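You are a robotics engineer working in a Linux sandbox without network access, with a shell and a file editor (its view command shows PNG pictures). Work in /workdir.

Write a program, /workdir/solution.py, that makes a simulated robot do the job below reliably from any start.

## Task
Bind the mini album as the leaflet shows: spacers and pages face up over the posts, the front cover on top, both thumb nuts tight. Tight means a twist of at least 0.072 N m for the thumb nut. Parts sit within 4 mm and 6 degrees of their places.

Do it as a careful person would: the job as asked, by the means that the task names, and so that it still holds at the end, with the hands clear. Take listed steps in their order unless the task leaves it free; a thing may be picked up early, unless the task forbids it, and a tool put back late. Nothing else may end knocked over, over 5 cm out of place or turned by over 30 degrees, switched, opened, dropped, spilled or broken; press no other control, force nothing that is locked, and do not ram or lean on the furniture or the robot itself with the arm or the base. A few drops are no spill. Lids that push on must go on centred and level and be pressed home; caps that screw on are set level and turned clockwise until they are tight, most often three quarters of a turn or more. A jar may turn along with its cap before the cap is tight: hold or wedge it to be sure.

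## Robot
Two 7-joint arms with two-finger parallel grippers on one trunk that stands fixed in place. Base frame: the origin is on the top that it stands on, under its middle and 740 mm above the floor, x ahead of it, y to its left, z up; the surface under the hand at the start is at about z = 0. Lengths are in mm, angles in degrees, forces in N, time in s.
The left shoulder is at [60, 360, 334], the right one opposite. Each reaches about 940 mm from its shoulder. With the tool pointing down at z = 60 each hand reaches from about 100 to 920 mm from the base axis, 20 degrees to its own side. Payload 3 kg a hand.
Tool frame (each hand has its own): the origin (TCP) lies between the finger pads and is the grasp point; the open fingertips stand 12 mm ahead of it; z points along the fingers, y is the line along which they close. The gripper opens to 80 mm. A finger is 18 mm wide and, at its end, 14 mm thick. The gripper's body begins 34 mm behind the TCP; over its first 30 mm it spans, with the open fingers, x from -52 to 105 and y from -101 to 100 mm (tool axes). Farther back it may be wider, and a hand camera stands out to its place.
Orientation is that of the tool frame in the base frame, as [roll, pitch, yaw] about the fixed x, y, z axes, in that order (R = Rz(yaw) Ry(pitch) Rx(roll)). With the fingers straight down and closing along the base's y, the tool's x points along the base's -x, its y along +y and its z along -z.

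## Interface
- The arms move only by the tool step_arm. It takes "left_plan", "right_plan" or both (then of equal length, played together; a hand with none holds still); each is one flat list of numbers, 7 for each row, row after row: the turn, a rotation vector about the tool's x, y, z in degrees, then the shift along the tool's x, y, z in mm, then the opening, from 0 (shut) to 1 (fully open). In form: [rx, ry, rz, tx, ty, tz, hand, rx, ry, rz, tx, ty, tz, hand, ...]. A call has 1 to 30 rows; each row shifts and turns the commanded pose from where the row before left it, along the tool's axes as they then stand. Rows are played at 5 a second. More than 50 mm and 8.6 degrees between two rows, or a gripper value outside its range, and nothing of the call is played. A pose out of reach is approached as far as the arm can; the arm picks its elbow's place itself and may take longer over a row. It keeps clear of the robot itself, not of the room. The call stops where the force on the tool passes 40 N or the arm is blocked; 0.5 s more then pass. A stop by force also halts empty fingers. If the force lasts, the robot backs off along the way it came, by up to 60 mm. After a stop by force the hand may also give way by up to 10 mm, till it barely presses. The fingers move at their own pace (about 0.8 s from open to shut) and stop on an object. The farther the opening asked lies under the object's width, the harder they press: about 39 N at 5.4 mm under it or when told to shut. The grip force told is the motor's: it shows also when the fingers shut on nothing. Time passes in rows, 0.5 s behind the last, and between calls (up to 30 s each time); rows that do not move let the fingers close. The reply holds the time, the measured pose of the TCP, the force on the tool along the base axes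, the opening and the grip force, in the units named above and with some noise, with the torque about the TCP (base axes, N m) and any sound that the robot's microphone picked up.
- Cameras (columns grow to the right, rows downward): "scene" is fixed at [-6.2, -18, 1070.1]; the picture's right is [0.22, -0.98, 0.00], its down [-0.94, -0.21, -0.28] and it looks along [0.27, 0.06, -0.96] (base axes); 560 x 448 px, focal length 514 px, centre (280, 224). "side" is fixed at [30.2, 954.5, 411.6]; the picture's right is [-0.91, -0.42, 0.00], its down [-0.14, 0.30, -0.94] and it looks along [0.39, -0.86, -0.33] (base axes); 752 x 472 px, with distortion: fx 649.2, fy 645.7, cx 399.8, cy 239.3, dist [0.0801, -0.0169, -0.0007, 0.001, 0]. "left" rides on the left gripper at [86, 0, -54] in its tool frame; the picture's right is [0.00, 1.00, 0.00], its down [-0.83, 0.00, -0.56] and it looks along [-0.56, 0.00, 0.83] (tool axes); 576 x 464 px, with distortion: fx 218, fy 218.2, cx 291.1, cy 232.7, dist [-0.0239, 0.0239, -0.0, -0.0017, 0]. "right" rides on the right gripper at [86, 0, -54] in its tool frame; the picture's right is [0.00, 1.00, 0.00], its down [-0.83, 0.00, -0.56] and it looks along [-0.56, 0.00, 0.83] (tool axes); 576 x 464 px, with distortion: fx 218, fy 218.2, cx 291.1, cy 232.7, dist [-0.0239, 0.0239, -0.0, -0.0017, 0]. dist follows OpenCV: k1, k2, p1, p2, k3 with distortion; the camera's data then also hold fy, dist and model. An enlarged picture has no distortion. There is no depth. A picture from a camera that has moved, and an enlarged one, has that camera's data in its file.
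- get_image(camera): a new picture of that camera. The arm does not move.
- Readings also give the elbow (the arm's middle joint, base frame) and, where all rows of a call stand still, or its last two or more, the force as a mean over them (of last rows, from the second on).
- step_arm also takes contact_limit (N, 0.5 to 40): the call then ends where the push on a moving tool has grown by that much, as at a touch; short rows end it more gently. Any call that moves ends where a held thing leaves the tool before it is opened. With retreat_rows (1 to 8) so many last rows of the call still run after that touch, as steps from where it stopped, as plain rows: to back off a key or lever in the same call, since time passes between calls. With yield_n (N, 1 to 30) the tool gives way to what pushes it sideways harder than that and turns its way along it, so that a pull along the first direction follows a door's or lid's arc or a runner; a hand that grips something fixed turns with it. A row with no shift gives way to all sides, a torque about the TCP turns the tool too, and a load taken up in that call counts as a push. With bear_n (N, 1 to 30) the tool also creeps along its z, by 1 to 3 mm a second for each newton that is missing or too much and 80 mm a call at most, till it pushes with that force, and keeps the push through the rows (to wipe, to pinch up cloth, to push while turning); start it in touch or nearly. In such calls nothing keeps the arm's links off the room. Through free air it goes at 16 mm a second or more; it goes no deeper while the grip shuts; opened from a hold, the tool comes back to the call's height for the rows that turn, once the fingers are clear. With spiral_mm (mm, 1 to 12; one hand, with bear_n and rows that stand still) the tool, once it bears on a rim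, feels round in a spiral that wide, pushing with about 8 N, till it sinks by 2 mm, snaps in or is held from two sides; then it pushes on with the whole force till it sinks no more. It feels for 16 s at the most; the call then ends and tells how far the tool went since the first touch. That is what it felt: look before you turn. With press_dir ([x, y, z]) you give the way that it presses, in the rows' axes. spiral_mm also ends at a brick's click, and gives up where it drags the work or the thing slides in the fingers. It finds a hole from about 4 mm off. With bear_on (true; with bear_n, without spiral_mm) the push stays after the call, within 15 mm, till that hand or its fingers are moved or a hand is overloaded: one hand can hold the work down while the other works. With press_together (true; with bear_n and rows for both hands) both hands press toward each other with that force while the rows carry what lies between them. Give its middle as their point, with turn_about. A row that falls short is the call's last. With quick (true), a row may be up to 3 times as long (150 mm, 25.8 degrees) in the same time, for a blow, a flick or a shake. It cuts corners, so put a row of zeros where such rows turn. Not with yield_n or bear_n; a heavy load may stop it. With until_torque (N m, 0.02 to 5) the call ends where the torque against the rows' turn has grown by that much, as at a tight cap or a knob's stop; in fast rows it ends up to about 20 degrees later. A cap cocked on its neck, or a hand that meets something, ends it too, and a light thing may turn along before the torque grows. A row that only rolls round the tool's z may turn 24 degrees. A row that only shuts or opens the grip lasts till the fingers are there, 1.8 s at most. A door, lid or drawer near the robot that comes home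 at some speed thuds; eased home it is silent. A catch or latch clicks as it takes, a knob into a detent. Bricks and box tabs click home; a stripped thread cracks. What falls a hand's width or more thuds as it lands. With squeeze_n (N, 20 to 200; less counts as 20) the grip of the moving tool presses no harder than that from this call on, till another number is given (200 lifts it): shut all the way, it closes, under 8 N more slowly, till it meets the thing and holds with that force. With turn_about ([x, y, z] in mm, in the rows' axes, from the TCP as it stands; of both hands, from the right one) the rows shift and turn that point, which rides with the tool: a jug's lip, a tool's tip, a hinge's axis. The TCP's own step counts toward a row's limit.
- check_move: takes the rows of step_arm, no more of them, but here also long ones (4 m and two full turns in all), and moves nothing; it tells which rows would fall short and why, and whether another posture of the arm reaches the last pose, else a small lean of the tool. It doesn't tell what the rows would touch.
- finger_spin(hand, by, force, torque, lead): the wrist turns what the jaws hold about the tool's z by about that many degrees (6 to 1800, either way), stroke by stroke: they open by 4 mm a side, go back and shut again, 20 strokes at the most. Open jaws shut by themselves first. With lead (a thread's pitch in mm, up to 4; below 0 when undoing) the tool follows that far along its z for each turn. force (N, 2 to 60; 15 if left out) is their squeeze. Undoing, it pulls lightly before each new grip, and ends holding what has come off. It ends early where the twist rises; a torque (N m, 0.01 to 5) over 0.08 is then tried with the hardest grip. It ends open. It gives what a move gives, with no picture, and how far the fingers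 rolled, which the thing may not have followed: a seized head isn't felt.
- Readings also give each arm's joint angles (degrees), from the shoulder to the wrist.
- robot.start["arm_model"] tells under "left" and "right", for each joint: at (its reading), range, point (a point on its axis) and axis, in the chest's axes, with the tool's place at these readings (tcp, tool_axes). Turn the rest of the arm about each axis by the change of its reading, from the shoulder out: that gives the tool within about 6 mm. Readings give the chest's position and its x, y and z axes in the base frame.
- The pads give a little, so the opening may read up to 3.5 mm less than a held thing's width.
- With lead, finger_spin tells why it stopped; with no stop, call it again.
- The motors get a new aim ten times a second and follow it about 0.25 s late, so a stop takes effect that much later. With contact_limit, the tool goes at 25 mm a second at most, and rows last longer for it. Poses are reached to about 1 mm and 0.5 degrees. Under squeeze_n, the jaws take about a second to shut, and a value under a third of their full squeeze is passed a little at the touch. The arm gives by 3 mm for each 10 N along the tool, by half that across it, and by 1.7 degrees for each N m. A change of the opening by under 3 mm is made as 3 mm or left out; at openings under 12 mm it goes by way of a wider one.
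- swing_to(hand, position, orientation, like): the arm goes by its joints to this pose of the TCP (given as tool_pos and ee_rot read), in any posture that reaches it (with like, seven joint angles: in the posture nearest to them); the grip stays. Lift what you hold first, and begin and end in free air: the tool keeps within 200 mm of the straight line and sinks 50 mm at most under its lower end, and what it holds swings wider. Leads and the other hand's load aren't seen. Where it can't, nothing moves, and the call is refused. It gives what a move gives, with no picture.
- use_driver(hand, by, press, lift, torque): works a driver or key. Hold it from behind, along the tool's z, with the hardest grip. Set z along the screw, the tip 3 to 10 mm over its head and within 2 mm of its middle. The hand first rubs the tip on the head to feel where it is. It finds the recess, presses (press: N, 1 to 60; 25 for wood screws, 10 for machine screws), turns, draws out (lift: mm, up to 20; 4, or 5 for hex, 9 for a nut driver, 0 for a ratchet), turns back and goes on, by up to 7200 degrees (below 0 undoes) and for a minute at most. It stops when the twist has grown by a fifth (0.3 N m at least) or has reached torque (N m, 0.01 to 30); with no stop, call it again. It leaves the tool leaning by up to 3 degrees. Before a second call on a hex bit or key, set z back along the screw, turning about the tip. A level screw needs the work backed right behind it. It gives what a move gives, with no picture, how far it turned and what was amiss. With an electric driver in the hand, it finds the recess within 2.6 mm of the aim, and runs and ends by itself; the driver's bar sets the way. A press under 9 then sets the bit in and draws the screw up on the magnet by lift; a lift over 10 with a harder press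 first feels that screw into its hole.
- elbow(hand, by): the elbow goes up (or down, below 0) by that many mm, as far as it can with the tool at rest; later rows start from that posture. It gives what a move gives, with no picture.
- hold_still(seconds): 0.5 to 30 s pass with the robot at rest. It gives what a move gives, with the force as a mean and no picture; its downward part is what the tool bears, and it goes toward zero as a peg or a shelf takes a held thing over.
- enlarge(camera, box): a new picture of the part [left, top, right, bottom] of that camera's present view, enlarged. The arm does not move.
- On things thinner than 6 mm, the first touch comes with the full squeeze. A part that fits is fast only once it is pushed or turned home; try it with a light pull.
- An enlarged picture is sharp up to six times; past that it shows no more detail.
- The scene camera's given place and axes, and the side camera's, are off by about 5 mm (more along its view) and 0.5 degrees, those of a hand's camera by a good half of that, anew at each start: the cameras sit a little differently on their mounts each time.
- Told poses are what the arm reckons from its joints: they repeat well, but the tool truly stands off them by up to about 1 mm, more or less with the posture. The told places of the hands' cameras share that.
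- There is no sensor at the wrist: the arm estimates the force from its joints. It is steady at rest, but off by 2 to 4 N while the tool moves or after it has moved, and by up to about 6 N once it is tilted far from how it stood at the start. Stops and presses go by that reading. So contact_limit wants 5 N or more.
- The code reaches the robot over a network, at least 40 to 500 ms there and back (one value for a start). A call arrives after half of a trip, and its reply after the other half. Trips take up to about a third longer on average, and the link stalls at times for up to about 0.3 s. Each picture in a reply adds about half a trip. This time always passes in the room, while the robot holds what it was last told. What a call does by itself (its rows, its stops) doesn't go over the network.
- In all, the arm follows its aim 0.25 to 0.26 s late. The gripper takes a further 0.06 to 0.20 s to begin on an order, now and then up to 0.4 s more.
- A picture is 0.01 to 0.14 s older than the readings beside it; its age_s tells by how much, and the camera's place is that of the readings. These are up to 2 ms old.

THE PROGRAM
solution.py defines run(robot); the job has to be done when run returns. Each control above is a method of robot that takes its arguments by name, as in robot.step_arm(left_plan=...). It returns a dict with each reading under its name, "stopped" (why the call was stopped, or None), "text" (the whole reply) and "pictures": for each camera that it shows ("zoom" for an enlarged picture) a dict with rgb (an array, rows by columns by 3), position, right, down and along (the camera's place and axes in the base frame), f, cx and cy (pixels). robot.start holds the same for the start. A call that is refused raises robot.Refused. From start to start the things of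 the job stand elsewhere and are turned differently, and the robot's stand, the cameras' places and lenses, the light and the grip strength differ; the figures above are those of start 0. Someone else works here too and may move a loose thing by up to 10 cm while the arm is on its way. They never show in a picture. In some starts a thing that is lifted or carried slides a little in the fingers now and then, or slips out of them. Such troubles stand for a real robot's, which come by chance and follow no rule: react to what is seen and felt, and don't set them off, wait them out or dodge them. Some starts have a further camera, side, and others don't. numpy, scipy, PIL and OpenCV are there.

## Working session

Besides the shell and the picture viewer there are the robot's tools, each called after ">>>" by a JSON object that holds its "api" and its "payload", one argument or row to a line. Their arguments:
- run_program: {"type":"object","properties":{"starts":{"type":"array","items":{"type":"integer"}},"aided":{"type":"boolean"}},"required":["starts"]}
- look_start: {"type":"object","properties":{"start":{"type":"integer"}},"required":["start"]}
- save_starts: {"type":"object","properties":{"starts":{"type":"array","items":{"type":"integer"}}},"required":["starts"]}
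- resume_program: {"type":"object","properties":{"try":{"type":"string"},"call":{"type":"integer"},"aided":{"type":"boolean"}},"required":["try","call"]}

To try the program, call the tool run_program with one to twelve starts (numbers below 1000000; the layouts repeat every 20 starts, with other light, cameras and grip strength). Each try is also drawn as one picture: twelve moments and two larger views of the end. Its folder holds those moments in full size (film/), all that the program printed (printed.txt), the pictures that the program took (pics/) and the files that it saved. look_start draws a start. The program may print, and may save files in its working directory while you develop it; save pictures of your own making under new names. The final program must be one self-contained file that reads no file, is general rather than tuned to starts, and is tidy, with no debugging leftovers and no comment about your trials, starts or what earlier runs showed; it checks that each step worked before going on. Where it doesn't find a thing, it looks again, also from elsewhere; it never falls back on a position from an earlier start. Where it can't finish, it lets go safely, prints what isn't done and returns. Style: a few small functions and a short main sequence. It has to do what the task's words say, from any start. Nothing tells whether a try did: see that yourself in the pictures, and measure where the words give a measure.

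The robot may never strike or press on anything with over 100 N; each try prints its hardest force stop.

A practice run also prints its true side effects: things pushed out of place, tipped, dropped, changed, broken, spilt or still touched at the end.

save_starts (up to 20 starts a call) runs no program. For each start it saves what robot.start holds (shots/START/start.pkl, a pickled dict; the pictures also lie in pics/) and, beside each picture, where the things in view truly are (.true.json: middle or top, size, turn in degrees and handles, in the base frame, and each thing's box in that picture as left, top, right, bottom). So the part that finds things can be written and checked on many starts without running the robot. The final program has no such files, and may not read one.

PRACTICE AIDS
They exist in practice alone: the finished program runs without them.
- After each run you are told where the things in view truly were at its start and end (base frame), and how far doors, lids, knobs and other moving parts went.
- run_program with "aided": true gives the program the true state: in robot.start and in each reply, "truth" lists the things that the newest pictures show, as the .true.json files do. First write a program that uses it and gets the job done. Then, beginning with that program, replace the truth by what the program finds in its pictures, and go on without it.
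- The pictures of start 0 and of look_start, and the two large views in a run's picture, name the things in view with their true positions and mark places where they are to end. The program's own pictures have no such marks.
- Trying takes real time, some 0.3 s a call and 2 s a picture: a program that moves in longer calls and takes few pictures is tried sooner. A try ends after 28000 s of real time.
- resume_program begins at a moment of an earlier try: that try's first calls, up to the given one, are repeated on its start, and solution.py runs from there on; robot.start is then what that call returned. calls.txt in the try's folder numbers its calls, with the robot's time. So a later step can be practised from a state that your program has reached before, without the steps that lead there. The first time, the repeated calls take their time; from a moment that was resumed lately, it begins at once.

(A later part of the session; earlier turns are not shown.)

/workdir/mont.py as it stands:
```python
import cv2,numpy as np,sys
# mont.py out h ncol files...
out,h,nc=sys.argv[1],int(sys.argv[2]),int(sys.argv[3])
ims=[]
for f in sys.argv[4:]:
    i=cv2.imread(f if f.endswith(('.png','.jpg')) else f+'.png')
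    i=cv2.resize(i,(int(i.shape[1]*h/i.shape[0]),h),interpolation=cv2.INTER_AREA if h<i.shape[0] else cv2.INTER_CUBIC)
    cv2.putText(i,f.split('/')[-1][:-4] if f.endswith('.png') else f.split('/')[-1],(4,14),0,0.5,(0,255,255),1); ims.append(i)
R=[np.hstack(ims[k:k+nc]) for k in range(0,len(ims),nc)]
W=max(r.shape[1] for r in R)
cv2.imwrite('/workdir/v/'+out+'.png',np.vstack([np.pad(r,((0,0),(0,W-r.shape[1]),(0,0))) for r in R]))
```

```bash
cd /workdir; cat $(ls -d runs/* | tail -1)/printed.txt | cut -c1-250 | head -42
```

```text
left go [400 450 350] -> [400.9 450.1 350.1] [-180.0, 0.0, -180.0] None [2.4, 1.3, -1.6] 80.1 [-5.6, -36.5, -8.3, 150.0, -5.4, 66.3, -10.1] []
left go [150 750 350] -> [149.3 749.3 350.5] [-179.8, 0.1, -119.8] None [2.8, -0.4, -0.9] 80.1 [-39.5, -32.6, -33.7, 142.4, -18.7, 66.7, -1.0] []
right go [ 400 -100  200] -> [399.9 -99.7 199.8] [-180.0, 0.2, -160.2] None [0.6, -0.1, -0.4] 80.1 [21.3, -8.3, 16.6, 149.9, 3.7, 37.8, 14.9] []
right go [350 200 150] -> [349.4 200.  149.7] [179.7, -0.2, -90.0] None [0.9, 1.1, 0.8] 80.1 [37.4, 30.3, 27.2, 108.4, -18.6, 46.0, -15.5] []
right go [300 300 100] -> [299.1 299.6 100.7] [179.9, -0.1, 0.3] None [2.2, 1.0, 0.8] 80.1 [39.8, 51.3, 38.2, 87.9, -36.8, 54.0, -90.5] []
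CHK (209, 350, 0, 0)  the arm would meet the robot's body; short by 5.0 mm and 0.0 degrees; no clear posture reaches the last pose from here; it does with the tool turned by [0.0, 15.0, 0.0] degrees about the base axes)
CHK (209, 350, 0, -10) every row is in reach
CHK (209, 350, -30, 0)  the arm would meet the robot's body; short by 7.0 mm and 2.0 degrees; no clear posture reaches the last pose from here; it does with the tool turned by [8.0, 13.0, 0.0] degrees about the base axes)
CHK (209, 350, 30, 0)  the arm would meet the robot's body; short by 8.0 mm and 2.0 degrees; no clear posture reaches the last pose from here; it does with the tool turned by [13.0, 7.0, 0.0] degrees about the base axes)
CHK (209, 300, 0, 0) every row is in reach
CHK (209, 300, 0, -10) every row is in reach
CHK (209, 300, -30, 0) every row is in reach
CHK (209, 300, 30, 0)  the arm would meet the robot's body; short by 18.0 mm and 5.0 degrees; no clear posture reaches the last pose from here; it does with the tool turned by [4.0, 14.0, 0.0] degrees about the base axes)
CHK (209, 400, 0, 0)  the arm would meet the other arm; short by 58.0 mm and 0.0 degrees; no clear posture reaches the last pose from here; it does with the tool turned by [21.0, 21.0, 0.0] degrees about the base axes)
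CHK (209, 400, 0, -10) every row is in reach
CHK (209, 400, -30, 0)  the arm would meet the other arm; short by 56.0 mm and 12.0 degrees; no clear posture reaches the last pose from here)
CHK (209, 400, 30, 0)  the arm would meet the other arm; short by 58.0 mm and 11.0 degrees; no clear posture reaches the last pose from here; it does with the tool turned by [13.0, 7.0, 0.0] degrees about the base axes)
CHK (210, 435, 0, 0)  the arm would meet the other arm; short by 99.0 mm and 0.0 degrees; no clear posture reaches the last pose from here; it does with the tool turned by [30.0, 0.0, 0.0] degrees about the base axes)
CHK (210, 435, 0, -10)  the arm would meet the other arm; short by 78.0 mm and 5.0 degrees; no clear posture reaches the last pose from here)
CHK (210, 435, -30, 0)  the arm would meet the other arm; short by 100.0 mm and 17.0 degrees; no clear posture reaches the last pose from here)
CHK (210, 435, 30, 0)  the arm would meet the other arm; short by 97.0 mm and 16.0 degrees; no clear posture reaches the last pose from here)
CHK (230, 350, 0, 0) every row is in reach
CHK (230, 350, 0, -10) every row is in reach
CHK (230, 350, -30, 0) every row is in reach
CHK (230, 350, 30, 0) every row is in reach
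time: 12.5
left_tool_pos: [150.2, 749.3, 350.6]
left_ee_rot: [179.9, 0.2, -119.9]
left_force: [0.9, 0.2, -1.4]
left_ft_torque: [0.01, 0.07, -0.17]
left_width: 80.1
left_finger_force: 0.1
left_joint angles: [-39.6, -32.7, -33.5, 142.6, -19.0, 66.6, -0.9]
left_elbow: [-55.9, 323.0, 637.1]
right_tool_pos: [299.1, 299.6, 100.7]
right_ee_rot: [179.9, -0.1, 0.3]
right_force: [2.2, 1.0, 0.8]
right_ft_torque: [-0.08, 0.15, 0.06]
right_width: 80.1
right_finger_force: 0.1
right_joint angles: [39.8, 51.3, 38.2, 87.9, -36.8, 54.0, -90.5]
right_elbow: [247.8, -136.9, 481.0]
```

```bash
cd /workdir; cat > base.py <<'E'
import numpy as np, cv2, pickle
from scipy.spatial.transform import Rotation as Rot
def down(yaw,pitch=0):
    c,s=np.cos(np.radians(yaw)),np.sin(np.radians(yaw))
    R=np.array([[c,s,0],[s,-c,0],[0,0,-1.]])
    return R@Rot.from_euler('y',pitch,degrees=True).as_matrix()
def wrap(a): return (a+180)%360-180
def euler(R): return [float(a) for a in Rot.from_matrix(R).as_euler('xyz',degrees=True)]
class Hand:
    def __init__(s,b,name):
        s.b=b; s.r=b.r; s.name=name; s.side=1 if name=='left' else -1; s.g=min(1,s['width']/80); s.sync()
    def __getitem__(s,k): return s.b.last[s.name+'_'+k]
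    def pose(s): return np.array(s['tool_pos'],float), Rot.from_euler('xyz',s['ee_rot'],degrees=True).as_matrix()
    def sync(s): s.p,s.R=s.pose()
    def hp(s):
        y=s.R[:,1]; return np.degrees(np.arctan2(y[0],-y[1])), np.degrees(np.arcsin(s.R[2,0]))
    def az(s,p): return np.degrees(np.arctan2(p[1]-360*s.side,p[0]-60))
    def plan(s,q,hd,pt,g,step=45,turn=8):
        h0,p0=s.hp(); q=np.array(q,float)
        d=wrap(hd-h0); q7=s['joint angles'][6]+s.side*(d-wrap(s.az(q)-s.az(s.p)))
        if abs(d)>30: d+=s.side*(wrap(q7+45)-45-q7)
        n=int(max(1,np.ceil(np.linalg.norm(q-s.p)/step),np.ceil(np.hypot(d,pt-p0)/turn)))
        R=s.R; out=[]
        for i in range(1,n+1):
            Q=down(h0+d*i/n,p0+(pt-p0)*i/n)
            out.append([*Rot.from_matrix(R.T@Q).as_rotvec(degrees=True),*(R.T@(q-s.p)/n),g]); R=Q
        return out,q,R
    def go(s,q,hd=None,pt=None,g=None,step=45,say=False,**k):
        h0,p0=s.hp(); s.g=s.g if g is None else g
        L,q,R=s.plan(q,h0 if hd is None else hd,p0 if pt is None else pt,s.g,step)
        for i in range(0,len(L),30):
            s.b.last=s.r.step_arm(**{s.name+'_plan':[float(x) for r in L[i:i+30] for x in r]},**k)
        s.p,s.R=q,R
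        p,R=s.pose(); bad=s.b.last['stopped'] or np.linalg.norm(p-q)>2.5
        if bad or say: print(s.name,'go',np.round(q,1),'->',p,s['ee_rot'],s.b.last['stopped'],s['force'],s['width'],s['finger_force'],s['joint angles'],s.b.last.get('sound'))
        if bad: s.sync()
        return not bad
    def by(s,d,**k): return s.go(s.p+d,**k)
    def swing(s,q,hd,pt=0,like=None):
        s.b.last=s.r.swing_to(hand=s.name,position=[float(x) for x in q],orientation=euler(down(hd,pt)),**({'like':[float(x) for x in like]} if like is not None else {}))
        s.p,s.R=np.array(q,float),down(hd,pt)
        print(s.name,'swing',q,s['tool_pos'],s['joint angles'],s.b.last['stopped'])
    def chk(s,q,hd,pt=0,g=0.5):
        L,_,_=s.plan(q,hd,pt,g,100,20)
        t=s.r.check_move(**{s.name+'_plan':[float(x) for r in L for x in r]})['text']
        print('CHK',s.name,q,hd,pt,t.replace(s.name+' hand would fall short: ','').replace('no clear posture reaches the last pose from here','NOPOST').replace(' degrees','')[:200])
class B:
    def __init__(s,robot): s.r=robot; s.last=robot.start; s.L=Hand(s,'left'); s.R=Hand(s,'right')
    def save(s,name,pic,r):
        pic=dict(pic,L=s.L.pose(),R=s.R.pose(),Lw=s.L['width'],Rw=s.R['width'],truth=r.get('truth'))
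        pickle.dump(pic,open(name+'.pkl','wb')); cv2.imwrite(name+'.png',pic['rgb'][:,:,::-1])
    def zoom(s,name,cam,box):
        r=s.r.enlarge(camera=cam,box=[int(b) for b in box]); s.save(name,r['pictures']['zoom'],r); return r
    def img(s,name,cam):
        r=s.r.get_image(camera=cam); s.save(name,r['pictures'][cam],r); return r
    def truth(s,key=''):
        for t in s.r.get_image(camera='scene')['truth']:
            if key in t['name']: print('  T',{k:v for k,v in t.items() if k not in('box','size')})
E
cat base.py > solution.py; cat >> solution.py <<'E'
def run(robot):
    b=B(robot); L,R=b.L,b.R
    L.go([420,400,300],180,0); R.go([420,-250,250],180,0)
    R.go([330,-220,100],180,30)
    for x,y in [(188,-280),(184,-243),(210,-295),(255,-372),(210,-45)]:
        for pt in (20,28,35):
            R.chk([x,y,26],180,pt,0.4)
    for x,y in [(288,-273),(340,-372),(294,-271)]:
        R.chk([x,y,20],180,0,0.4)
    for n,(x,y) in dict(yellow=(331,-160),cover=(432,-159),spacer=(239,-213),nut=(353,-284),back=(359,105)).items():
        R.go([x+41,y,60],180,34); b.zoom('top_'+n,'right',[291-110,232-110,291+110,232+110])
    R.go([420,-300,250],180,0)
    for n,(x,y) in dict(green=(457,420),pink=(365,336),blue=(261,372)).items():
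        L.go([x+41,y,60],180,34); b.zoom('top_'+n,'left',[291-110,232-110,291+110,232+110])
    L.go([420,340,90],90,0)
    for x,y in [(306,357),(309,339),(312,429),(312,231),(210,469+30),(257,465),(273,447),(475,-222),(440,-254)]:
        L.chk([x,y,22],90,0,0.9)
    L.go([420,400,300],180,0)
    R.go([350,200,150],270,0)
    R.go([300,300,100],360,0)
    for park in ([420,500,400],[400,700,300],[150,750,350]):
        L.go(park,180+L.az(park),0,say=True)
        for x,y in [(209,350),(209,400),(210,435),(257,435)]:
            for hd,pt in ((0,-8),(0,-15)):
                R.chk([x,y,28],hd,pt)
E
```

```text
(no output)
```

>>> {"api": "run_program", "payload": {
  "starts": [0],
  "aided": true
}}

```text
start 0: the program ran to its end; ended at 49 s after 78 calls; force stops 0; side effects: none; picture: runs/005_start0/film.png
truly, at the start (base frame, mm): album back cover middle [359.0, 105.0, 18.0], turned 173.0 degrees; spacer strip middle [221.0, -115.0, 16.0], turned -80.0 degrees; pink album page middle [365.0, 336.0, 17.0], turned -85.0 degrees; spacer strip middle [230.0, -164.0, 16.0], turned -80.0 degrees; yellow album page middle [331.0, -160.0, 17.0], turned -80.0 degrees; spacer strip middle [239.0, -213.0, 16.0], turned -80.0 degrees; green album page middle [457.0, 420.0, 17.0], turned -85.0 degrees; spacer strip middle [247.0, -262.0, 16.0], turned -80.0 degrees; blue album page middle [261.0, 372.0, 17.0], turned -85.0 degrees; spacer strip middle [256.0, -312.0, 16.0], turned -80.0 degrees; album front cover middle [432.0, -159.0, 16.0], turned -80.0 degrees; thumb nut middle [353.0, -284.0, 12.0], turned 100.0 degrees; thumb nut middle [412.0, -274.0, 12.0], turned 100.0 degrees; mini album leaflet middle [650.0, 108.0, 133.0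], turned -90.0 degrees; mini album parts board middle [339.0, -206.0, 7.0], turned -80.0 degrees; mini album parts board middle [360.0, 385.0, 7.0], turned -85.0 degrees
truly, at the end (base frame, mm): album back cover middle [359.0, 105.0, 18.0], turned 173.0 degrees; spacer strip middle [221.0, -115.0, 16.0], turned -80.0 degrees; pink album page middle [365.0, 336.0, 17.0], turned -85.0 degrees; spacer strip middle [230.0, -164.0, 16.0], turned -80.0 degrees; yellow album page middle [331.0, -160.0, 17.0], turned -80.0 degrees; spacer strip middle [239.0, -213.0, 16.0], turned -80.0 degrees; green album page middle [457.0, 420.0, 17.0], turned -85.0 degrees; spacer strip middle [247.0, -262.0, 16.0], turned -80.0 degrees; blue album page middle [261.0, 372.0, 17.0], turned -85.0 degrees; spacer strip middle [256.0, -312.0, 16.0], turned -80.0 degrees; album front cover middle [432.0, -159.0, 16.0], turned -80.0 degrees; thumb nut middle [353.0, -284.0, 12.0], turned 100.0 degrees; thumb nut middle [412.0, -274.0, 12.0], turned 100.0 degrees; mini album parts board middle [360.0, 385.0, 7.0], turned -85.0 degrees; mini album leaflet middle [650.0, 108.0, 133.0], turned -90.0 degrees
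10, 435, 28] 0 -15 row 2 (row 2: the arm is stretched; short by 32.0 mm and 3.0; NOPOST)
CHK right [257, 435, 28] 0 -8 row 2 (row 2: the arm is stretched; short by 30.0 mm and 1.0; NOPOST; it does with the tool turned by [30.0, 0.0, -4.0] about the base axes)
CHK right [257, 435, 28] 0 -15 row 2 (row 2: the arm is stretched; short by 37.0 mm and 3.0; NOPOST)
left go [400. 700. 300.] -> [400.4 699.7 299.4] [179.9, -0.3, -135.1] None [2.1, -0.3, -1.4] 80.1 0.1 [-35.3, -9.2, -9.3, 134.0, -1.9, 55.4, 1.4] None
CHK right [209, 350, 28] 0 -8 every row is in reach
CHK right [209, 350, 28] 0 -15 every row is in reach
CHK right [209, 400, 28] 0 -8 every row is in reach
CHK right [209, 400, 28] 0 -15 every row is in reach
CHK right [210, 435, 28] 0 -8 row 2 (row 2: the arm would meet the other arm; short by 78.0 mm and 3.0; NOPOST; it does with the tool turned by [30.0, 0.0, -4.0] about the base axes)
CHK right [210, 435, 28] 0 -15 row 2 (row 2: the arm is stretched; short by 33.0 mm and 3.0; NOPOST)
CHK right [257, 435, 28] 0 -8 row 2 (row 2: the arm would meet the other arm; short by 36.0 mm and 2.0; NOPOST; it does with the tool turned by [30.0, 0.0, -4.0] about the base axes)
CHK right [257, 435, 28] 0 -15 row 2 (row 2: the arm is stretched; short by 37.0 mm and 4.0; NOPOST)
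left go [150. 750. 350.] -> [150.1 749.5 349.7] [179.9, 0.0, -103.0] None [2.6, 0.7, -0.8] 80.1 0.0 [-54.7, -28.6, -20.2, 143.0, -10.7, 64.6, 9.1] None
CHK right [209, 350, 28] 0 -8 every row is in reach
CHK right [209, 350, 28] 0 -15 every row is in reach
CHK right [209, 400, 28] 0 -8 row 2 (row 2: the arm would meet the other arm; short by 66.0 mm and 3.0; NOPOST; it does with the tool turned by [15.0, 0.0, -2.0] about the base axes)
CHK right [209, 400, 28] 0 -15 row 2 (row 2: the arm would meet the other arm; short by 38.0 mm and 4.0; NOPOST; it does with the tool turned by [14.0, 0.0, -4.0] about the base axes)
CHK right [210, 435, 28] 0 -8 row 1, 2 (row 1: the arm would meet the other arm; short by 11.0 mm and 1.0; NOPOST; it does with the tool turned by [30.0, 0.0, -4.0] about the base axes)
CHK right [210, 435, 28] 0 -15 row 1, 2 (row 1: the arm would meet the other arm; short by 10.0 mm and 1.0; NOPOST)
CHK right [257, 435, 28] 0 -8 row 2 (row 2: the arm would meet the other arm; short by 40.0 mm and 2.0; NOPOST; it does with the tool turned by [30.0, 0.0, -4.0] about the base axes)
CHK right [257, 435, 28] 0 -15 row 2 (row 2: the arm is stretched; short by 40.0 mm and 4.0; NOPOST)
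```

```bash
cd /workdir; cat $(ls -d runs/* | tail -1)/printed.txt | cut -c1-220 | head -36
```

```text
CHK right [188, -280, 26] 180 20 row 2 (row 2: the arm would meet the robot's body; short by 24.0 mm and 1.0; NOPOST; it does with the tool turned by [-10.0, 11.0, 4.0] about the base axes)
CHK right [188, -280, 26] 180 28 row 2 (row 2: the arm would meet the robot's body; short by 13.0 mm and 0.0; NOPOST; it does with the tool turned by [-13.0, 0.0, 7.0] about the base axes)
CHK right [188, -280, 26] 180 35 every row is in reach
CHK right [184, -243, 26] 180 20 every row is in reach
CHK right [184, -243, 26] 180 28 every row is in reach
CHK right [184, -243, 26] 180 35 every row is in reach
CHK right [210, -295, 26] 180 20 row 2 (row 2: the arm would meet the robot's body; short by 16.0 mm and 1.0; NOPOST; it does with the tool turned by [-10.0, 11.0, 4.0] about the base axes)
CHK right [210, -295, 26] 180 28 row 2 (row 2: joint 4 at its end (1 is at the shoulder); short by 18.0 mm and 0.0; NOPOST; it does with the tool turned by [-13.0, 0.0, 7.0] about the base axes)
CHK right [210, -295, 26] 180 35 every row is in reach
CHK right [255, -372, 26] 180 20 every row is in reach
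CHK right [255, -372, 26] 180 28 every row is in reach
CHK right [255, -372, 26] 180 35 every row is in reach
CHK right [210, -45, 26] 180 20 every row is in reach
CHK right [210, -45, 26] 180 28 every row is in reach
CHK right [210, -45, 26] 180 35 every row is in reach
CHK right [288, -273, 20] 180 0 every row is in reach
CHK right [340, -372, 20] 180 0 every row is in reach
CHK right [294, -271, 20] 180 0 every row is in reach
CHK left [306, 357, 22] 90 0 every row is in reach
CHK left [309, 339, 22] 90 0 every row is in reach
CHK left [312, 429, 22] 90 0 every row is in reach
CHK left [312, 231, 22] 90 0 every row is in reach
CHK left [210, 499, 22] 90 0 every row is in reach
CHK left [257, 465, 22] 90 0 every row is in reach
CHK left [273, 447, 22] 90 0 every row is in reach
CHK left [475, -222, 22] 90 0 row 6 (row 6: the arm would meet the other arm; short by 42.0 mm and 0.0; NOPOST; it does with the tool turned by [-15.0, 0.0, 0.0] about the base axes)
CHK left [440, -254, 22] 90 0 row 6 (row 6: the arm would meet the other arm; short by 98.0 mm and 0.0; NOPOST; it does with the tool turned by [-11.0, 11.0, 0.0] about the base axes)
left go [420. 500. 400.] -> [420.2 499.8 400.5] [-179.9, 0.0, -158.6] None [2.5, 0.4, -1.4] 80.1 0.2 [-24.2, -31.1, 2.5, 139.0, 1.5, 72.1, -1.1] None
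CHK right [209, 350, 28] 0 -8 every row is in reach
CHK right [209, 350, 28] 0 -15 every row is in reach
CHK right [209, 400, 28] 0 -8 every row is in reach
CHK right [209, 400, 28] 0 -15 every row is in reach
CHK right [210, 435, 28] 0 -8 row 2 (row 2: the arm is stretched; short by 22.0 mm and 1.0; NOPOST; it does with the tool turned by [30.0, 0.0, -4.0] about the base axes)
CHK right [210, 435, 28] 0 -15 row 2 (row 2: the arm is stretched; short by 32.0 mm and 3.0; NOPOST)
CHK right [257, 435, 28] 0 -8 row 2 (row 2: the arm is stretched; short by 30.0 mm and 1.0; NOPOST; it does with the tool turned by [30.0, 0.0, -4.0] about the base axes)
CHK right [257, 435, 28] 0 -15 row 2 (row 2: the arm is stretched; short by 37.0 mm and 3.0; NOPOST)
```

```bash
cd /workdir; cat > vt.py <<'E'
import numpy as np,cv2,pickle
def project(c,P):
    d=np.asarray(P,float)-c['position']; z=d@c['along']; x=d@c['right']/z; y=d@c['down']/z
    if 'dist' in c:
        k1,k2,p1,p2,k3=c['dist']; r=x*x+y*y; g=1+r*(k1+r*(k2+r*k3))
        x,y=x*g+2*p1*x*y+p2*(r+2*x*x),y*g+p1*(r+2*y*y)+2*p2*x*y
    return np.stack([c['cx']+c['f']*x,c['cy']+c.get('fy',c['f'])*y],-1)
def ortho(c,ctr,yaw,z,w,h,res):
    u,v=np.meshgrid((np.arange(int(w/res))+.5)*res-w/2,h/2-(np.arange(int(h/res))+.5)*res)
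    a=np.radians(yaw); P=np.stack([ctr[0]+u*np.cos(a)-v*np.sin(a),ctr[1]+u*np.sin(a)+v*np.cos(a),u*0+z],-1)
    m=(project(c,P)-0.5).astype(np.float32)
    return cv2.remap(c['rgb'],m[...,0],m[...,1],cv2.INTER_LINEAR)
def load(p): return pickle.load(open(p if p.endswith('.pkl') else p+'.pkl','rb'))
E
python3 -c "
from vt import *
D=dict(yellow=(331,-160,-80,16,4),cover=(432,-159,-80,17,0),back=(359,105,173,3,0),green=(457,420,-85,16,4),pink=(365,336,-85,16,4),blue=(261,372,-85,16,4))
ims=[]
for n,(x,y,a,z,o) in D.items():
    c=load('runs/005_start0/top_'+n)
    x-=o*np.cos(np.radians(a));y-=o*np.sin(np.radians(a))
    im=ortho(c,(x,y),a,z,140,70,0.2)[:,:,::-1].copy()
    for u in range(-70,71,10): cv2.line(im,(350+u*5,0),(350+u*5,12),(0,255,255)); cv2.putText(im,str(u),(340+u*5,24),0,.35,(0,255,255))
    for u in range(-30,31,10): cv2.line(im,(0,175-u*5),(12,175-u*5),(0,255,255))
    ims.append(im)
cv2.imwrite('v/a.png',np.vstack([np.hstack(ims[i:i+2]) for i in (0,2,4)]))
"; cd runs/005_start0; python3 ../../mont.py b 400 3 top_spacer top_nut top_back
```

```text
(no output)
```

View /workdir/v/a.png

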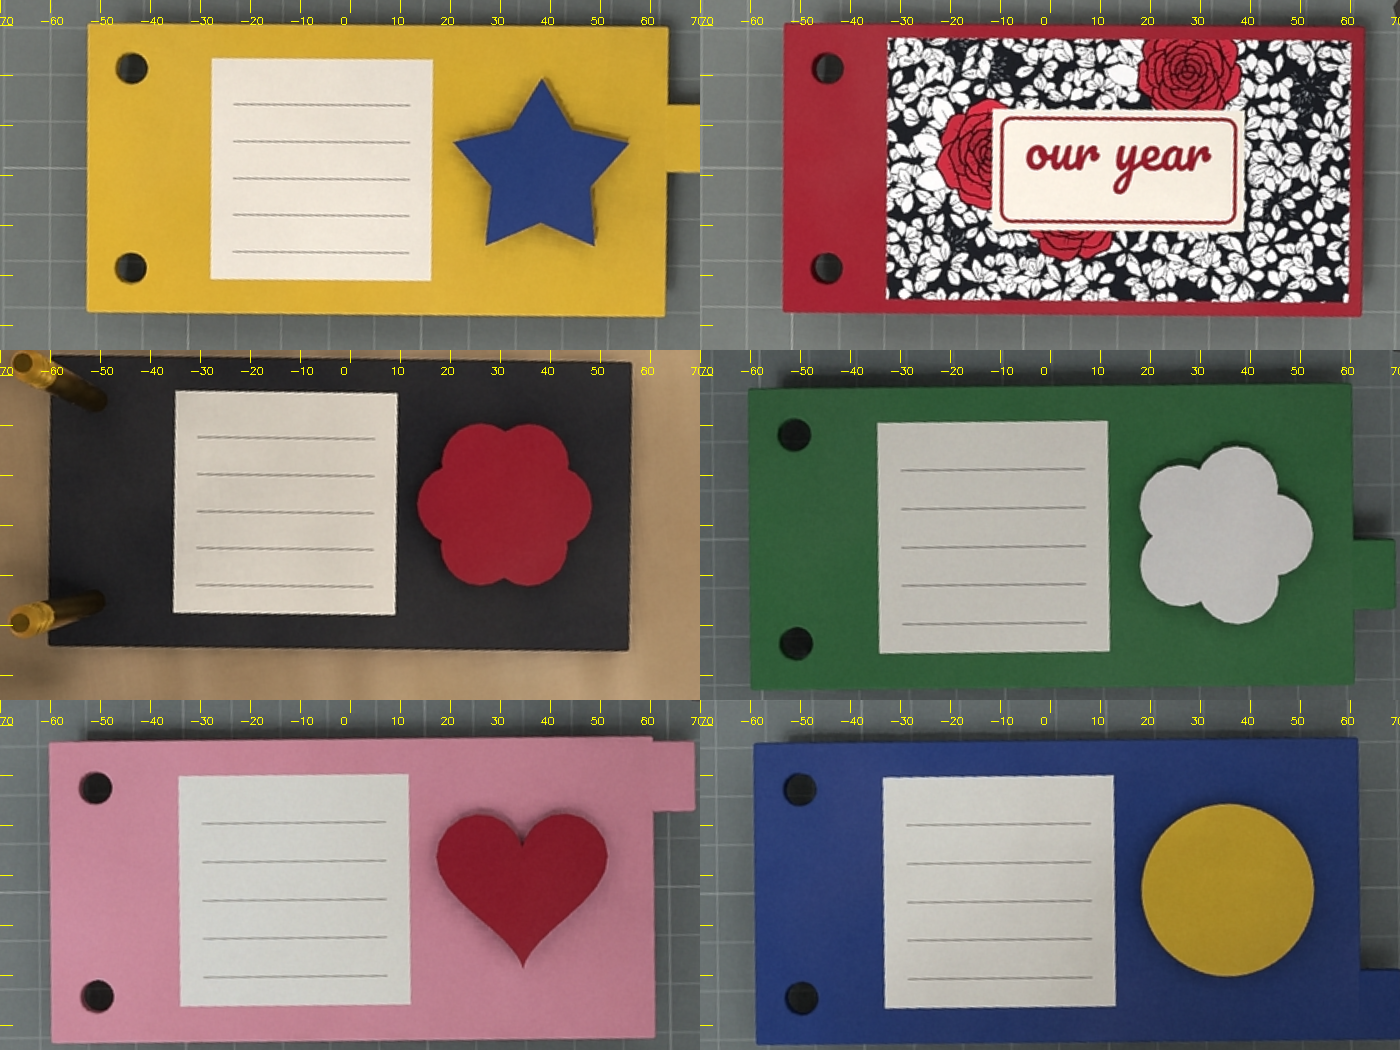

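View /workdir/v/b.png

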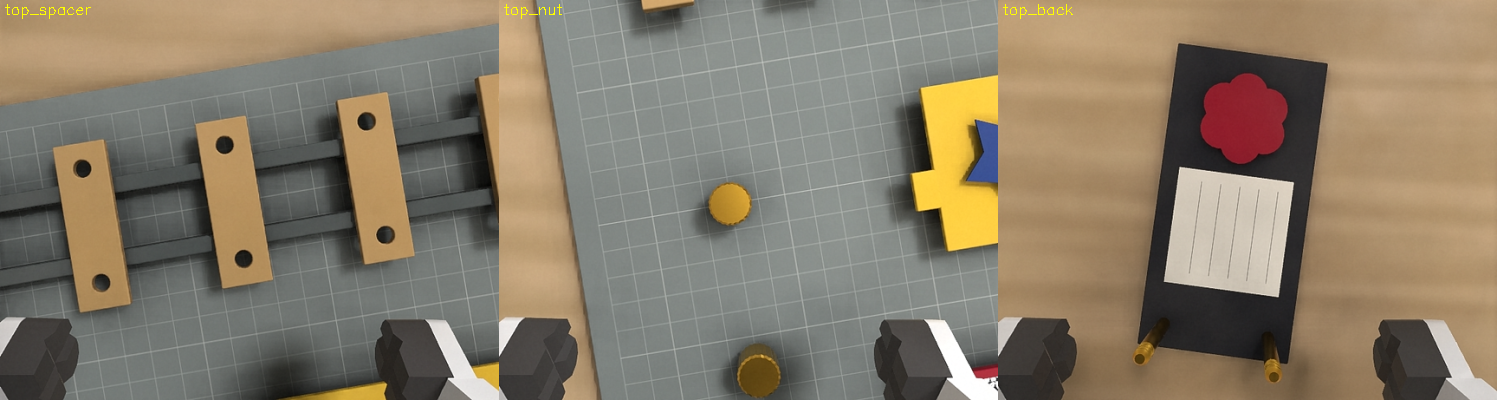

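```bash
cd /workdir; cat > col.py <<'E'
from vt import *; from tr import truth
import collections
S=collections.defaultdict(list)
def feat(c): 
    l=np.log(np.asarray(c,float)+8); return np.array([l[0]-l[1],l[2]-l[1],l.mean()])
for i in range(20):
    s=load(f'shots/{i}/start'); c=s['pictures']['scene']; T=truth(i)
    y=[t for t in T if 'yellow' in t['name']][0]
    im=ortho(c,y['centre'],y['yaw'],16,200,140,1).astype(float)
    m=((im[...,0]+im[...,1])/2-im[...,2])/(im.sum(-1)+20)>0.25
    n,lab,st,ce=cv2.connectedComponentsWithStats(m.astype(np.uint8)); k=1+st[1:,4].argmax()
    du=st[k,0]+st[k,2]/2-100; dv=70-(st[k,1]+st[k,3]/2); a=np.radians(y['yaw'])
    off=np.array([du*np.cos(a)-dv*np.sin(a),du*np.sin(a)+dv*np.cos(a),0])
    def smp(t,u,v,z):
        a=np.radians(t['yaw']); P=np.array([t['centre'][0]+u*np.cos(a)-v*np.sin(a),t['centre'][1]+u*np.sin(a)+v*np.cos(a),z])+off
        p=project(c,P).astype(int)
        return feat(c['rgb'][p[1],p[0]]) if 0<=p[0]<560 and 0<=p[1]<448 else np.full(3,np.nan)
    w=smp(y,-15,3,16); S['white_abs'].append(w)
    S['mat'].append(smp(y,0,48,6)-w)
    for t in T:
        n=t['name'].replace('album ','').split()[0]
        if n in('pink','blue','green','yellow'): S[n].append(smp(t,-50,0,16)-w); S[n+'_orn'].append(smp(t,29,0,19)-w)
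        if n=='back': S[n].append(smp(t,-46,0,3)-w); S[n+'_orn'].append(smp(t,33,0,6)-w); S['wood'].append(smp(t,0,60,0)-w); S['backnote'].append(smp(t,-11,3,3)-w)
        if n=='front': S[n].append(smp(t,-48,0,17)-w)
        if n=='spacer': S[n].append(smp(t,0,0,17)-w)
        if n=='thumb': S[n].append(smp(t,0,0,18)-w)
for k,v in S.items():
    v=np.array(v); print(k.ljust(11),np.round(np.nanmedian(v,0),2),np.round(np.nanpercentile(v,10,0),2),np.round(np.nanpercentile(v,90,0),2))
print(np.round(S['white_abs'],2).tolist())
E
python3 col.py; python3 -c "
from vt import *
ims=[cv2.resize(load(f'shots/{i}/start')['pictures'][h]['rgb'][:,:,::-1],(216,174),interpolation=cv2.INTER_AREA) for i in range(20) for h in ('left','right')]
cv2.imwrite('v/a.png',np.vstack([np.hstack(ims[k:k+8]) for k in range(0,40,8)]))"
```

```text
white_abs   [-0.08  0.41  4.1 ] [-0.17 -0.07  3.95] [0.04 0.55 4.59]
mat         [-0.   -0.41  0.59] [-0.1  -0.53 -0.02] [0.11 0.04 0.66]
back        [ 0.15 -0.56  0.86] [ 0.08 -0.72 -0.92] [ 0.26 -0.06  1.1 ]
back_orn    [ 0.21 -0.58  0.7 ] [ 0.03 -0.71 -0.21] [ 0.29 -0.08  1.14]
wood        [ 0.21 -0.65  0.72] [ 0.11 -0.77 -0.46] [ 0.3  -0.19  0.91]
backnote    [ 0.16 -0.49 -0.05] [-0.02 -0.7  -0.38] [ 0.41 -0.08  0.78]
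spacer      [ 0.03 -0.41  0.31] [-0.11 -0.52  0.04] [ 0.18 -0.29  0.62]
pink        [ 0.1  -0.45  1.26] [-0.03 -0.57  0.08] [0.25 0.15 1.37]
pink_orn    [ 0.05 -0.41  0.3 ] [-0.08 -0.5   0.06] [0.23 0.07 0.59]
yellow      [ 0.11 -0.5   1.28] [-0.02 -0.63  0.21] [ 0.18 -0.35  1.35]
yellow_orn  [ 0.1  -0.63  0.43] [-0.04 -0.81  0.14] [0.22 0.17 0.76]
green       [ 0.08 -0.45  1.25] [-0.11 -0.55  0.07] [ 0.18 -0.24  1.39]
green_orn   [-0.05 -0.49  0.31] [-0.27 -0.71  0.08] [0.07 0.03 0.6 ]
blue        [ 0.08 -0.45  1.07] [-0.09 -0.57  0.06] [0.18 0.22 1.32]
blue_orn    [ 0.02 -0.44  0.19] [-0.11 -0.59 -0.1 ] [ 0.18 -0.31  0.49]
front       [ 0.24 -0.43  1.08] [ 0.08 -0.55 -0.08] [0.52 0.16 1.29]
thumb       [ 0.03 -0.45  0.61] [-0.1  -0.59 -0.22] [ 0.2  -0.28  0.69]
[[-0.04, 0.43, 3.96], [-0.11, 0.39, 4.19], [0.1, -0.1, 5.31], [0.0, 0.23, 4.05], [-0.2, 0.51, 4.0], [0.02, 0.32, 4.04], [-0.08, 0.41, 3.75], [-0.11, 0.41, 4.16], [-0.17, 0.55, 4.2], [0.07, 0.35, 4.11], [-0.23, 0.51, 4.06], [-0.01, -0.17, 4.52], [-0.13, 0.55, 3.88], [-0.08, 0.55, 4.09], [0.04, -0.07, 5.47], [-0.16, 0.56, 4.14], [0.02, 0.37, 4.2], [-0.11, 0.51, 3.98], [0.02, 0.47, 4.08], [-0.09, 0.42, 4.19]]
```

View /workdir/v/a.png

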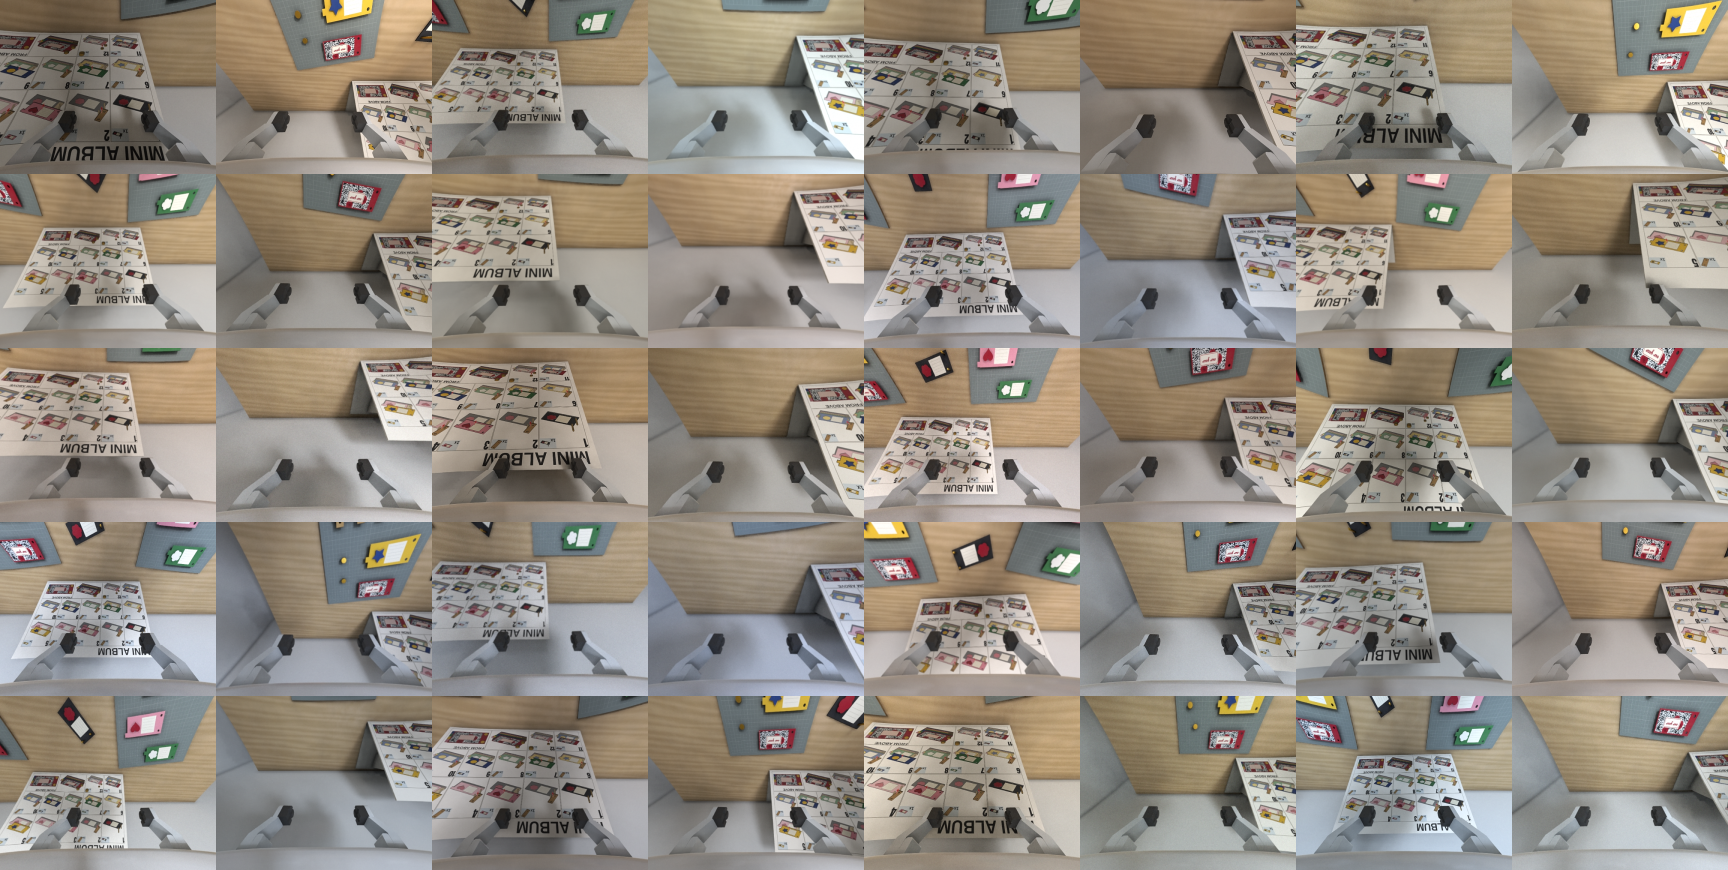

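```bash
cd /workdir; cat >> base.py <<'E'
def project(c,P):
    d=np.asarray(P,float)-c['position']; z=d@c['along']; x=d@c['right']/z; y=d@c['down']/z
    return np.stack([c['cx']+c['f']*x,c['cy']+c['f']*y],-1)
def zoomat(b,name,h,ctr,rad):
    p,R=h.pose(); c0=b.r.start['pictures'][h.name]
    c=dict(position=p+R@[86,0,-54],right=R@[0,1,0],down=R@[-.827,0,-.562],along=R@[-.562,0,.827],f=218,cx=291,cy=233)
    a=np.linspace(0,6.28,16); px=project(c,np.array(ctr)+np.c_[rad*np.cos(a),rad*np.sin(a),0*a])
    lo=np.clip(px.min(0),0,[500,400]); hi=np.clip(px.max(0),lo+40,[576,464])
    b.zoom(name,h.name,[*lo,*hi])
E
cat base.py > solution.py; cat >> solution.py <<'E'
def run(robot):
    b=B(robot); L,R=b.L,b.R
    L.go([440,L.p[1],300]); R.go([440,R.p[1],300])
    L.go([440,360,230],180,34); R.go([440,-220,230],180,34)
    T={}
    for cam in ('left','right'):
        for t in b.img('survey_'+cam,cam)['truth']: T[(t['name'],tuple(t['centre']))]=t
        b.zoom('surveyz_'+cam,cam,[111,60,471,350])
    T=list(T.values()); pickle.dump(T,open('T.pkl','wb'))
    g=lambda k:[t for t in T if k in t['name']]
    c=np.array(g('back')[0]['centre'],float); c[2]=3
    R.go([440,-320,230],180,0)
    for i,(hd,pt) in enumerate([(180,30),(120,0),(60,0)]):
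        L.go(c+[0,0,75],hd,pt); zoomat(b,'calL%d'%i,L,c,75)
    for k in ('pink','green'):
        t=g(k)[0]; L.go([*t['centre'][:2],67],t['yaw']+180,0); zoomat(b,k,L,t['centre'],72)
    L.go([420,500,300],180,0)
    for i,(hd,pt) in enumerate([(180,30),(240,0),(300,0)]):
        R.go(c+[0,0,75],hd,pt); zoomat(b,'calR%d'%i,R,c,75)
    t=g('nut')[0]; R.go([*t['centre'][:2],60],180,0); zoomat(b,'nut',R,t['centre'],35)
    t=g('spacer')[2]; R.go([*t['centre'][:2],66],t['yaw']+270,35); zoomat(b,'spacer',R,t['centre'],45)
    R.go([400,-550,300],180,0)
    for k in ('yellow','front'):
        t=g(k)[0]; L.go([*t['centre'][:2],150],t['yaw']+180,0); L.go([*t['centre'][:2],67]); zoomat(b,k,L,t['centre'],72)
    b.truth()
E
```

```text
(no output)
```

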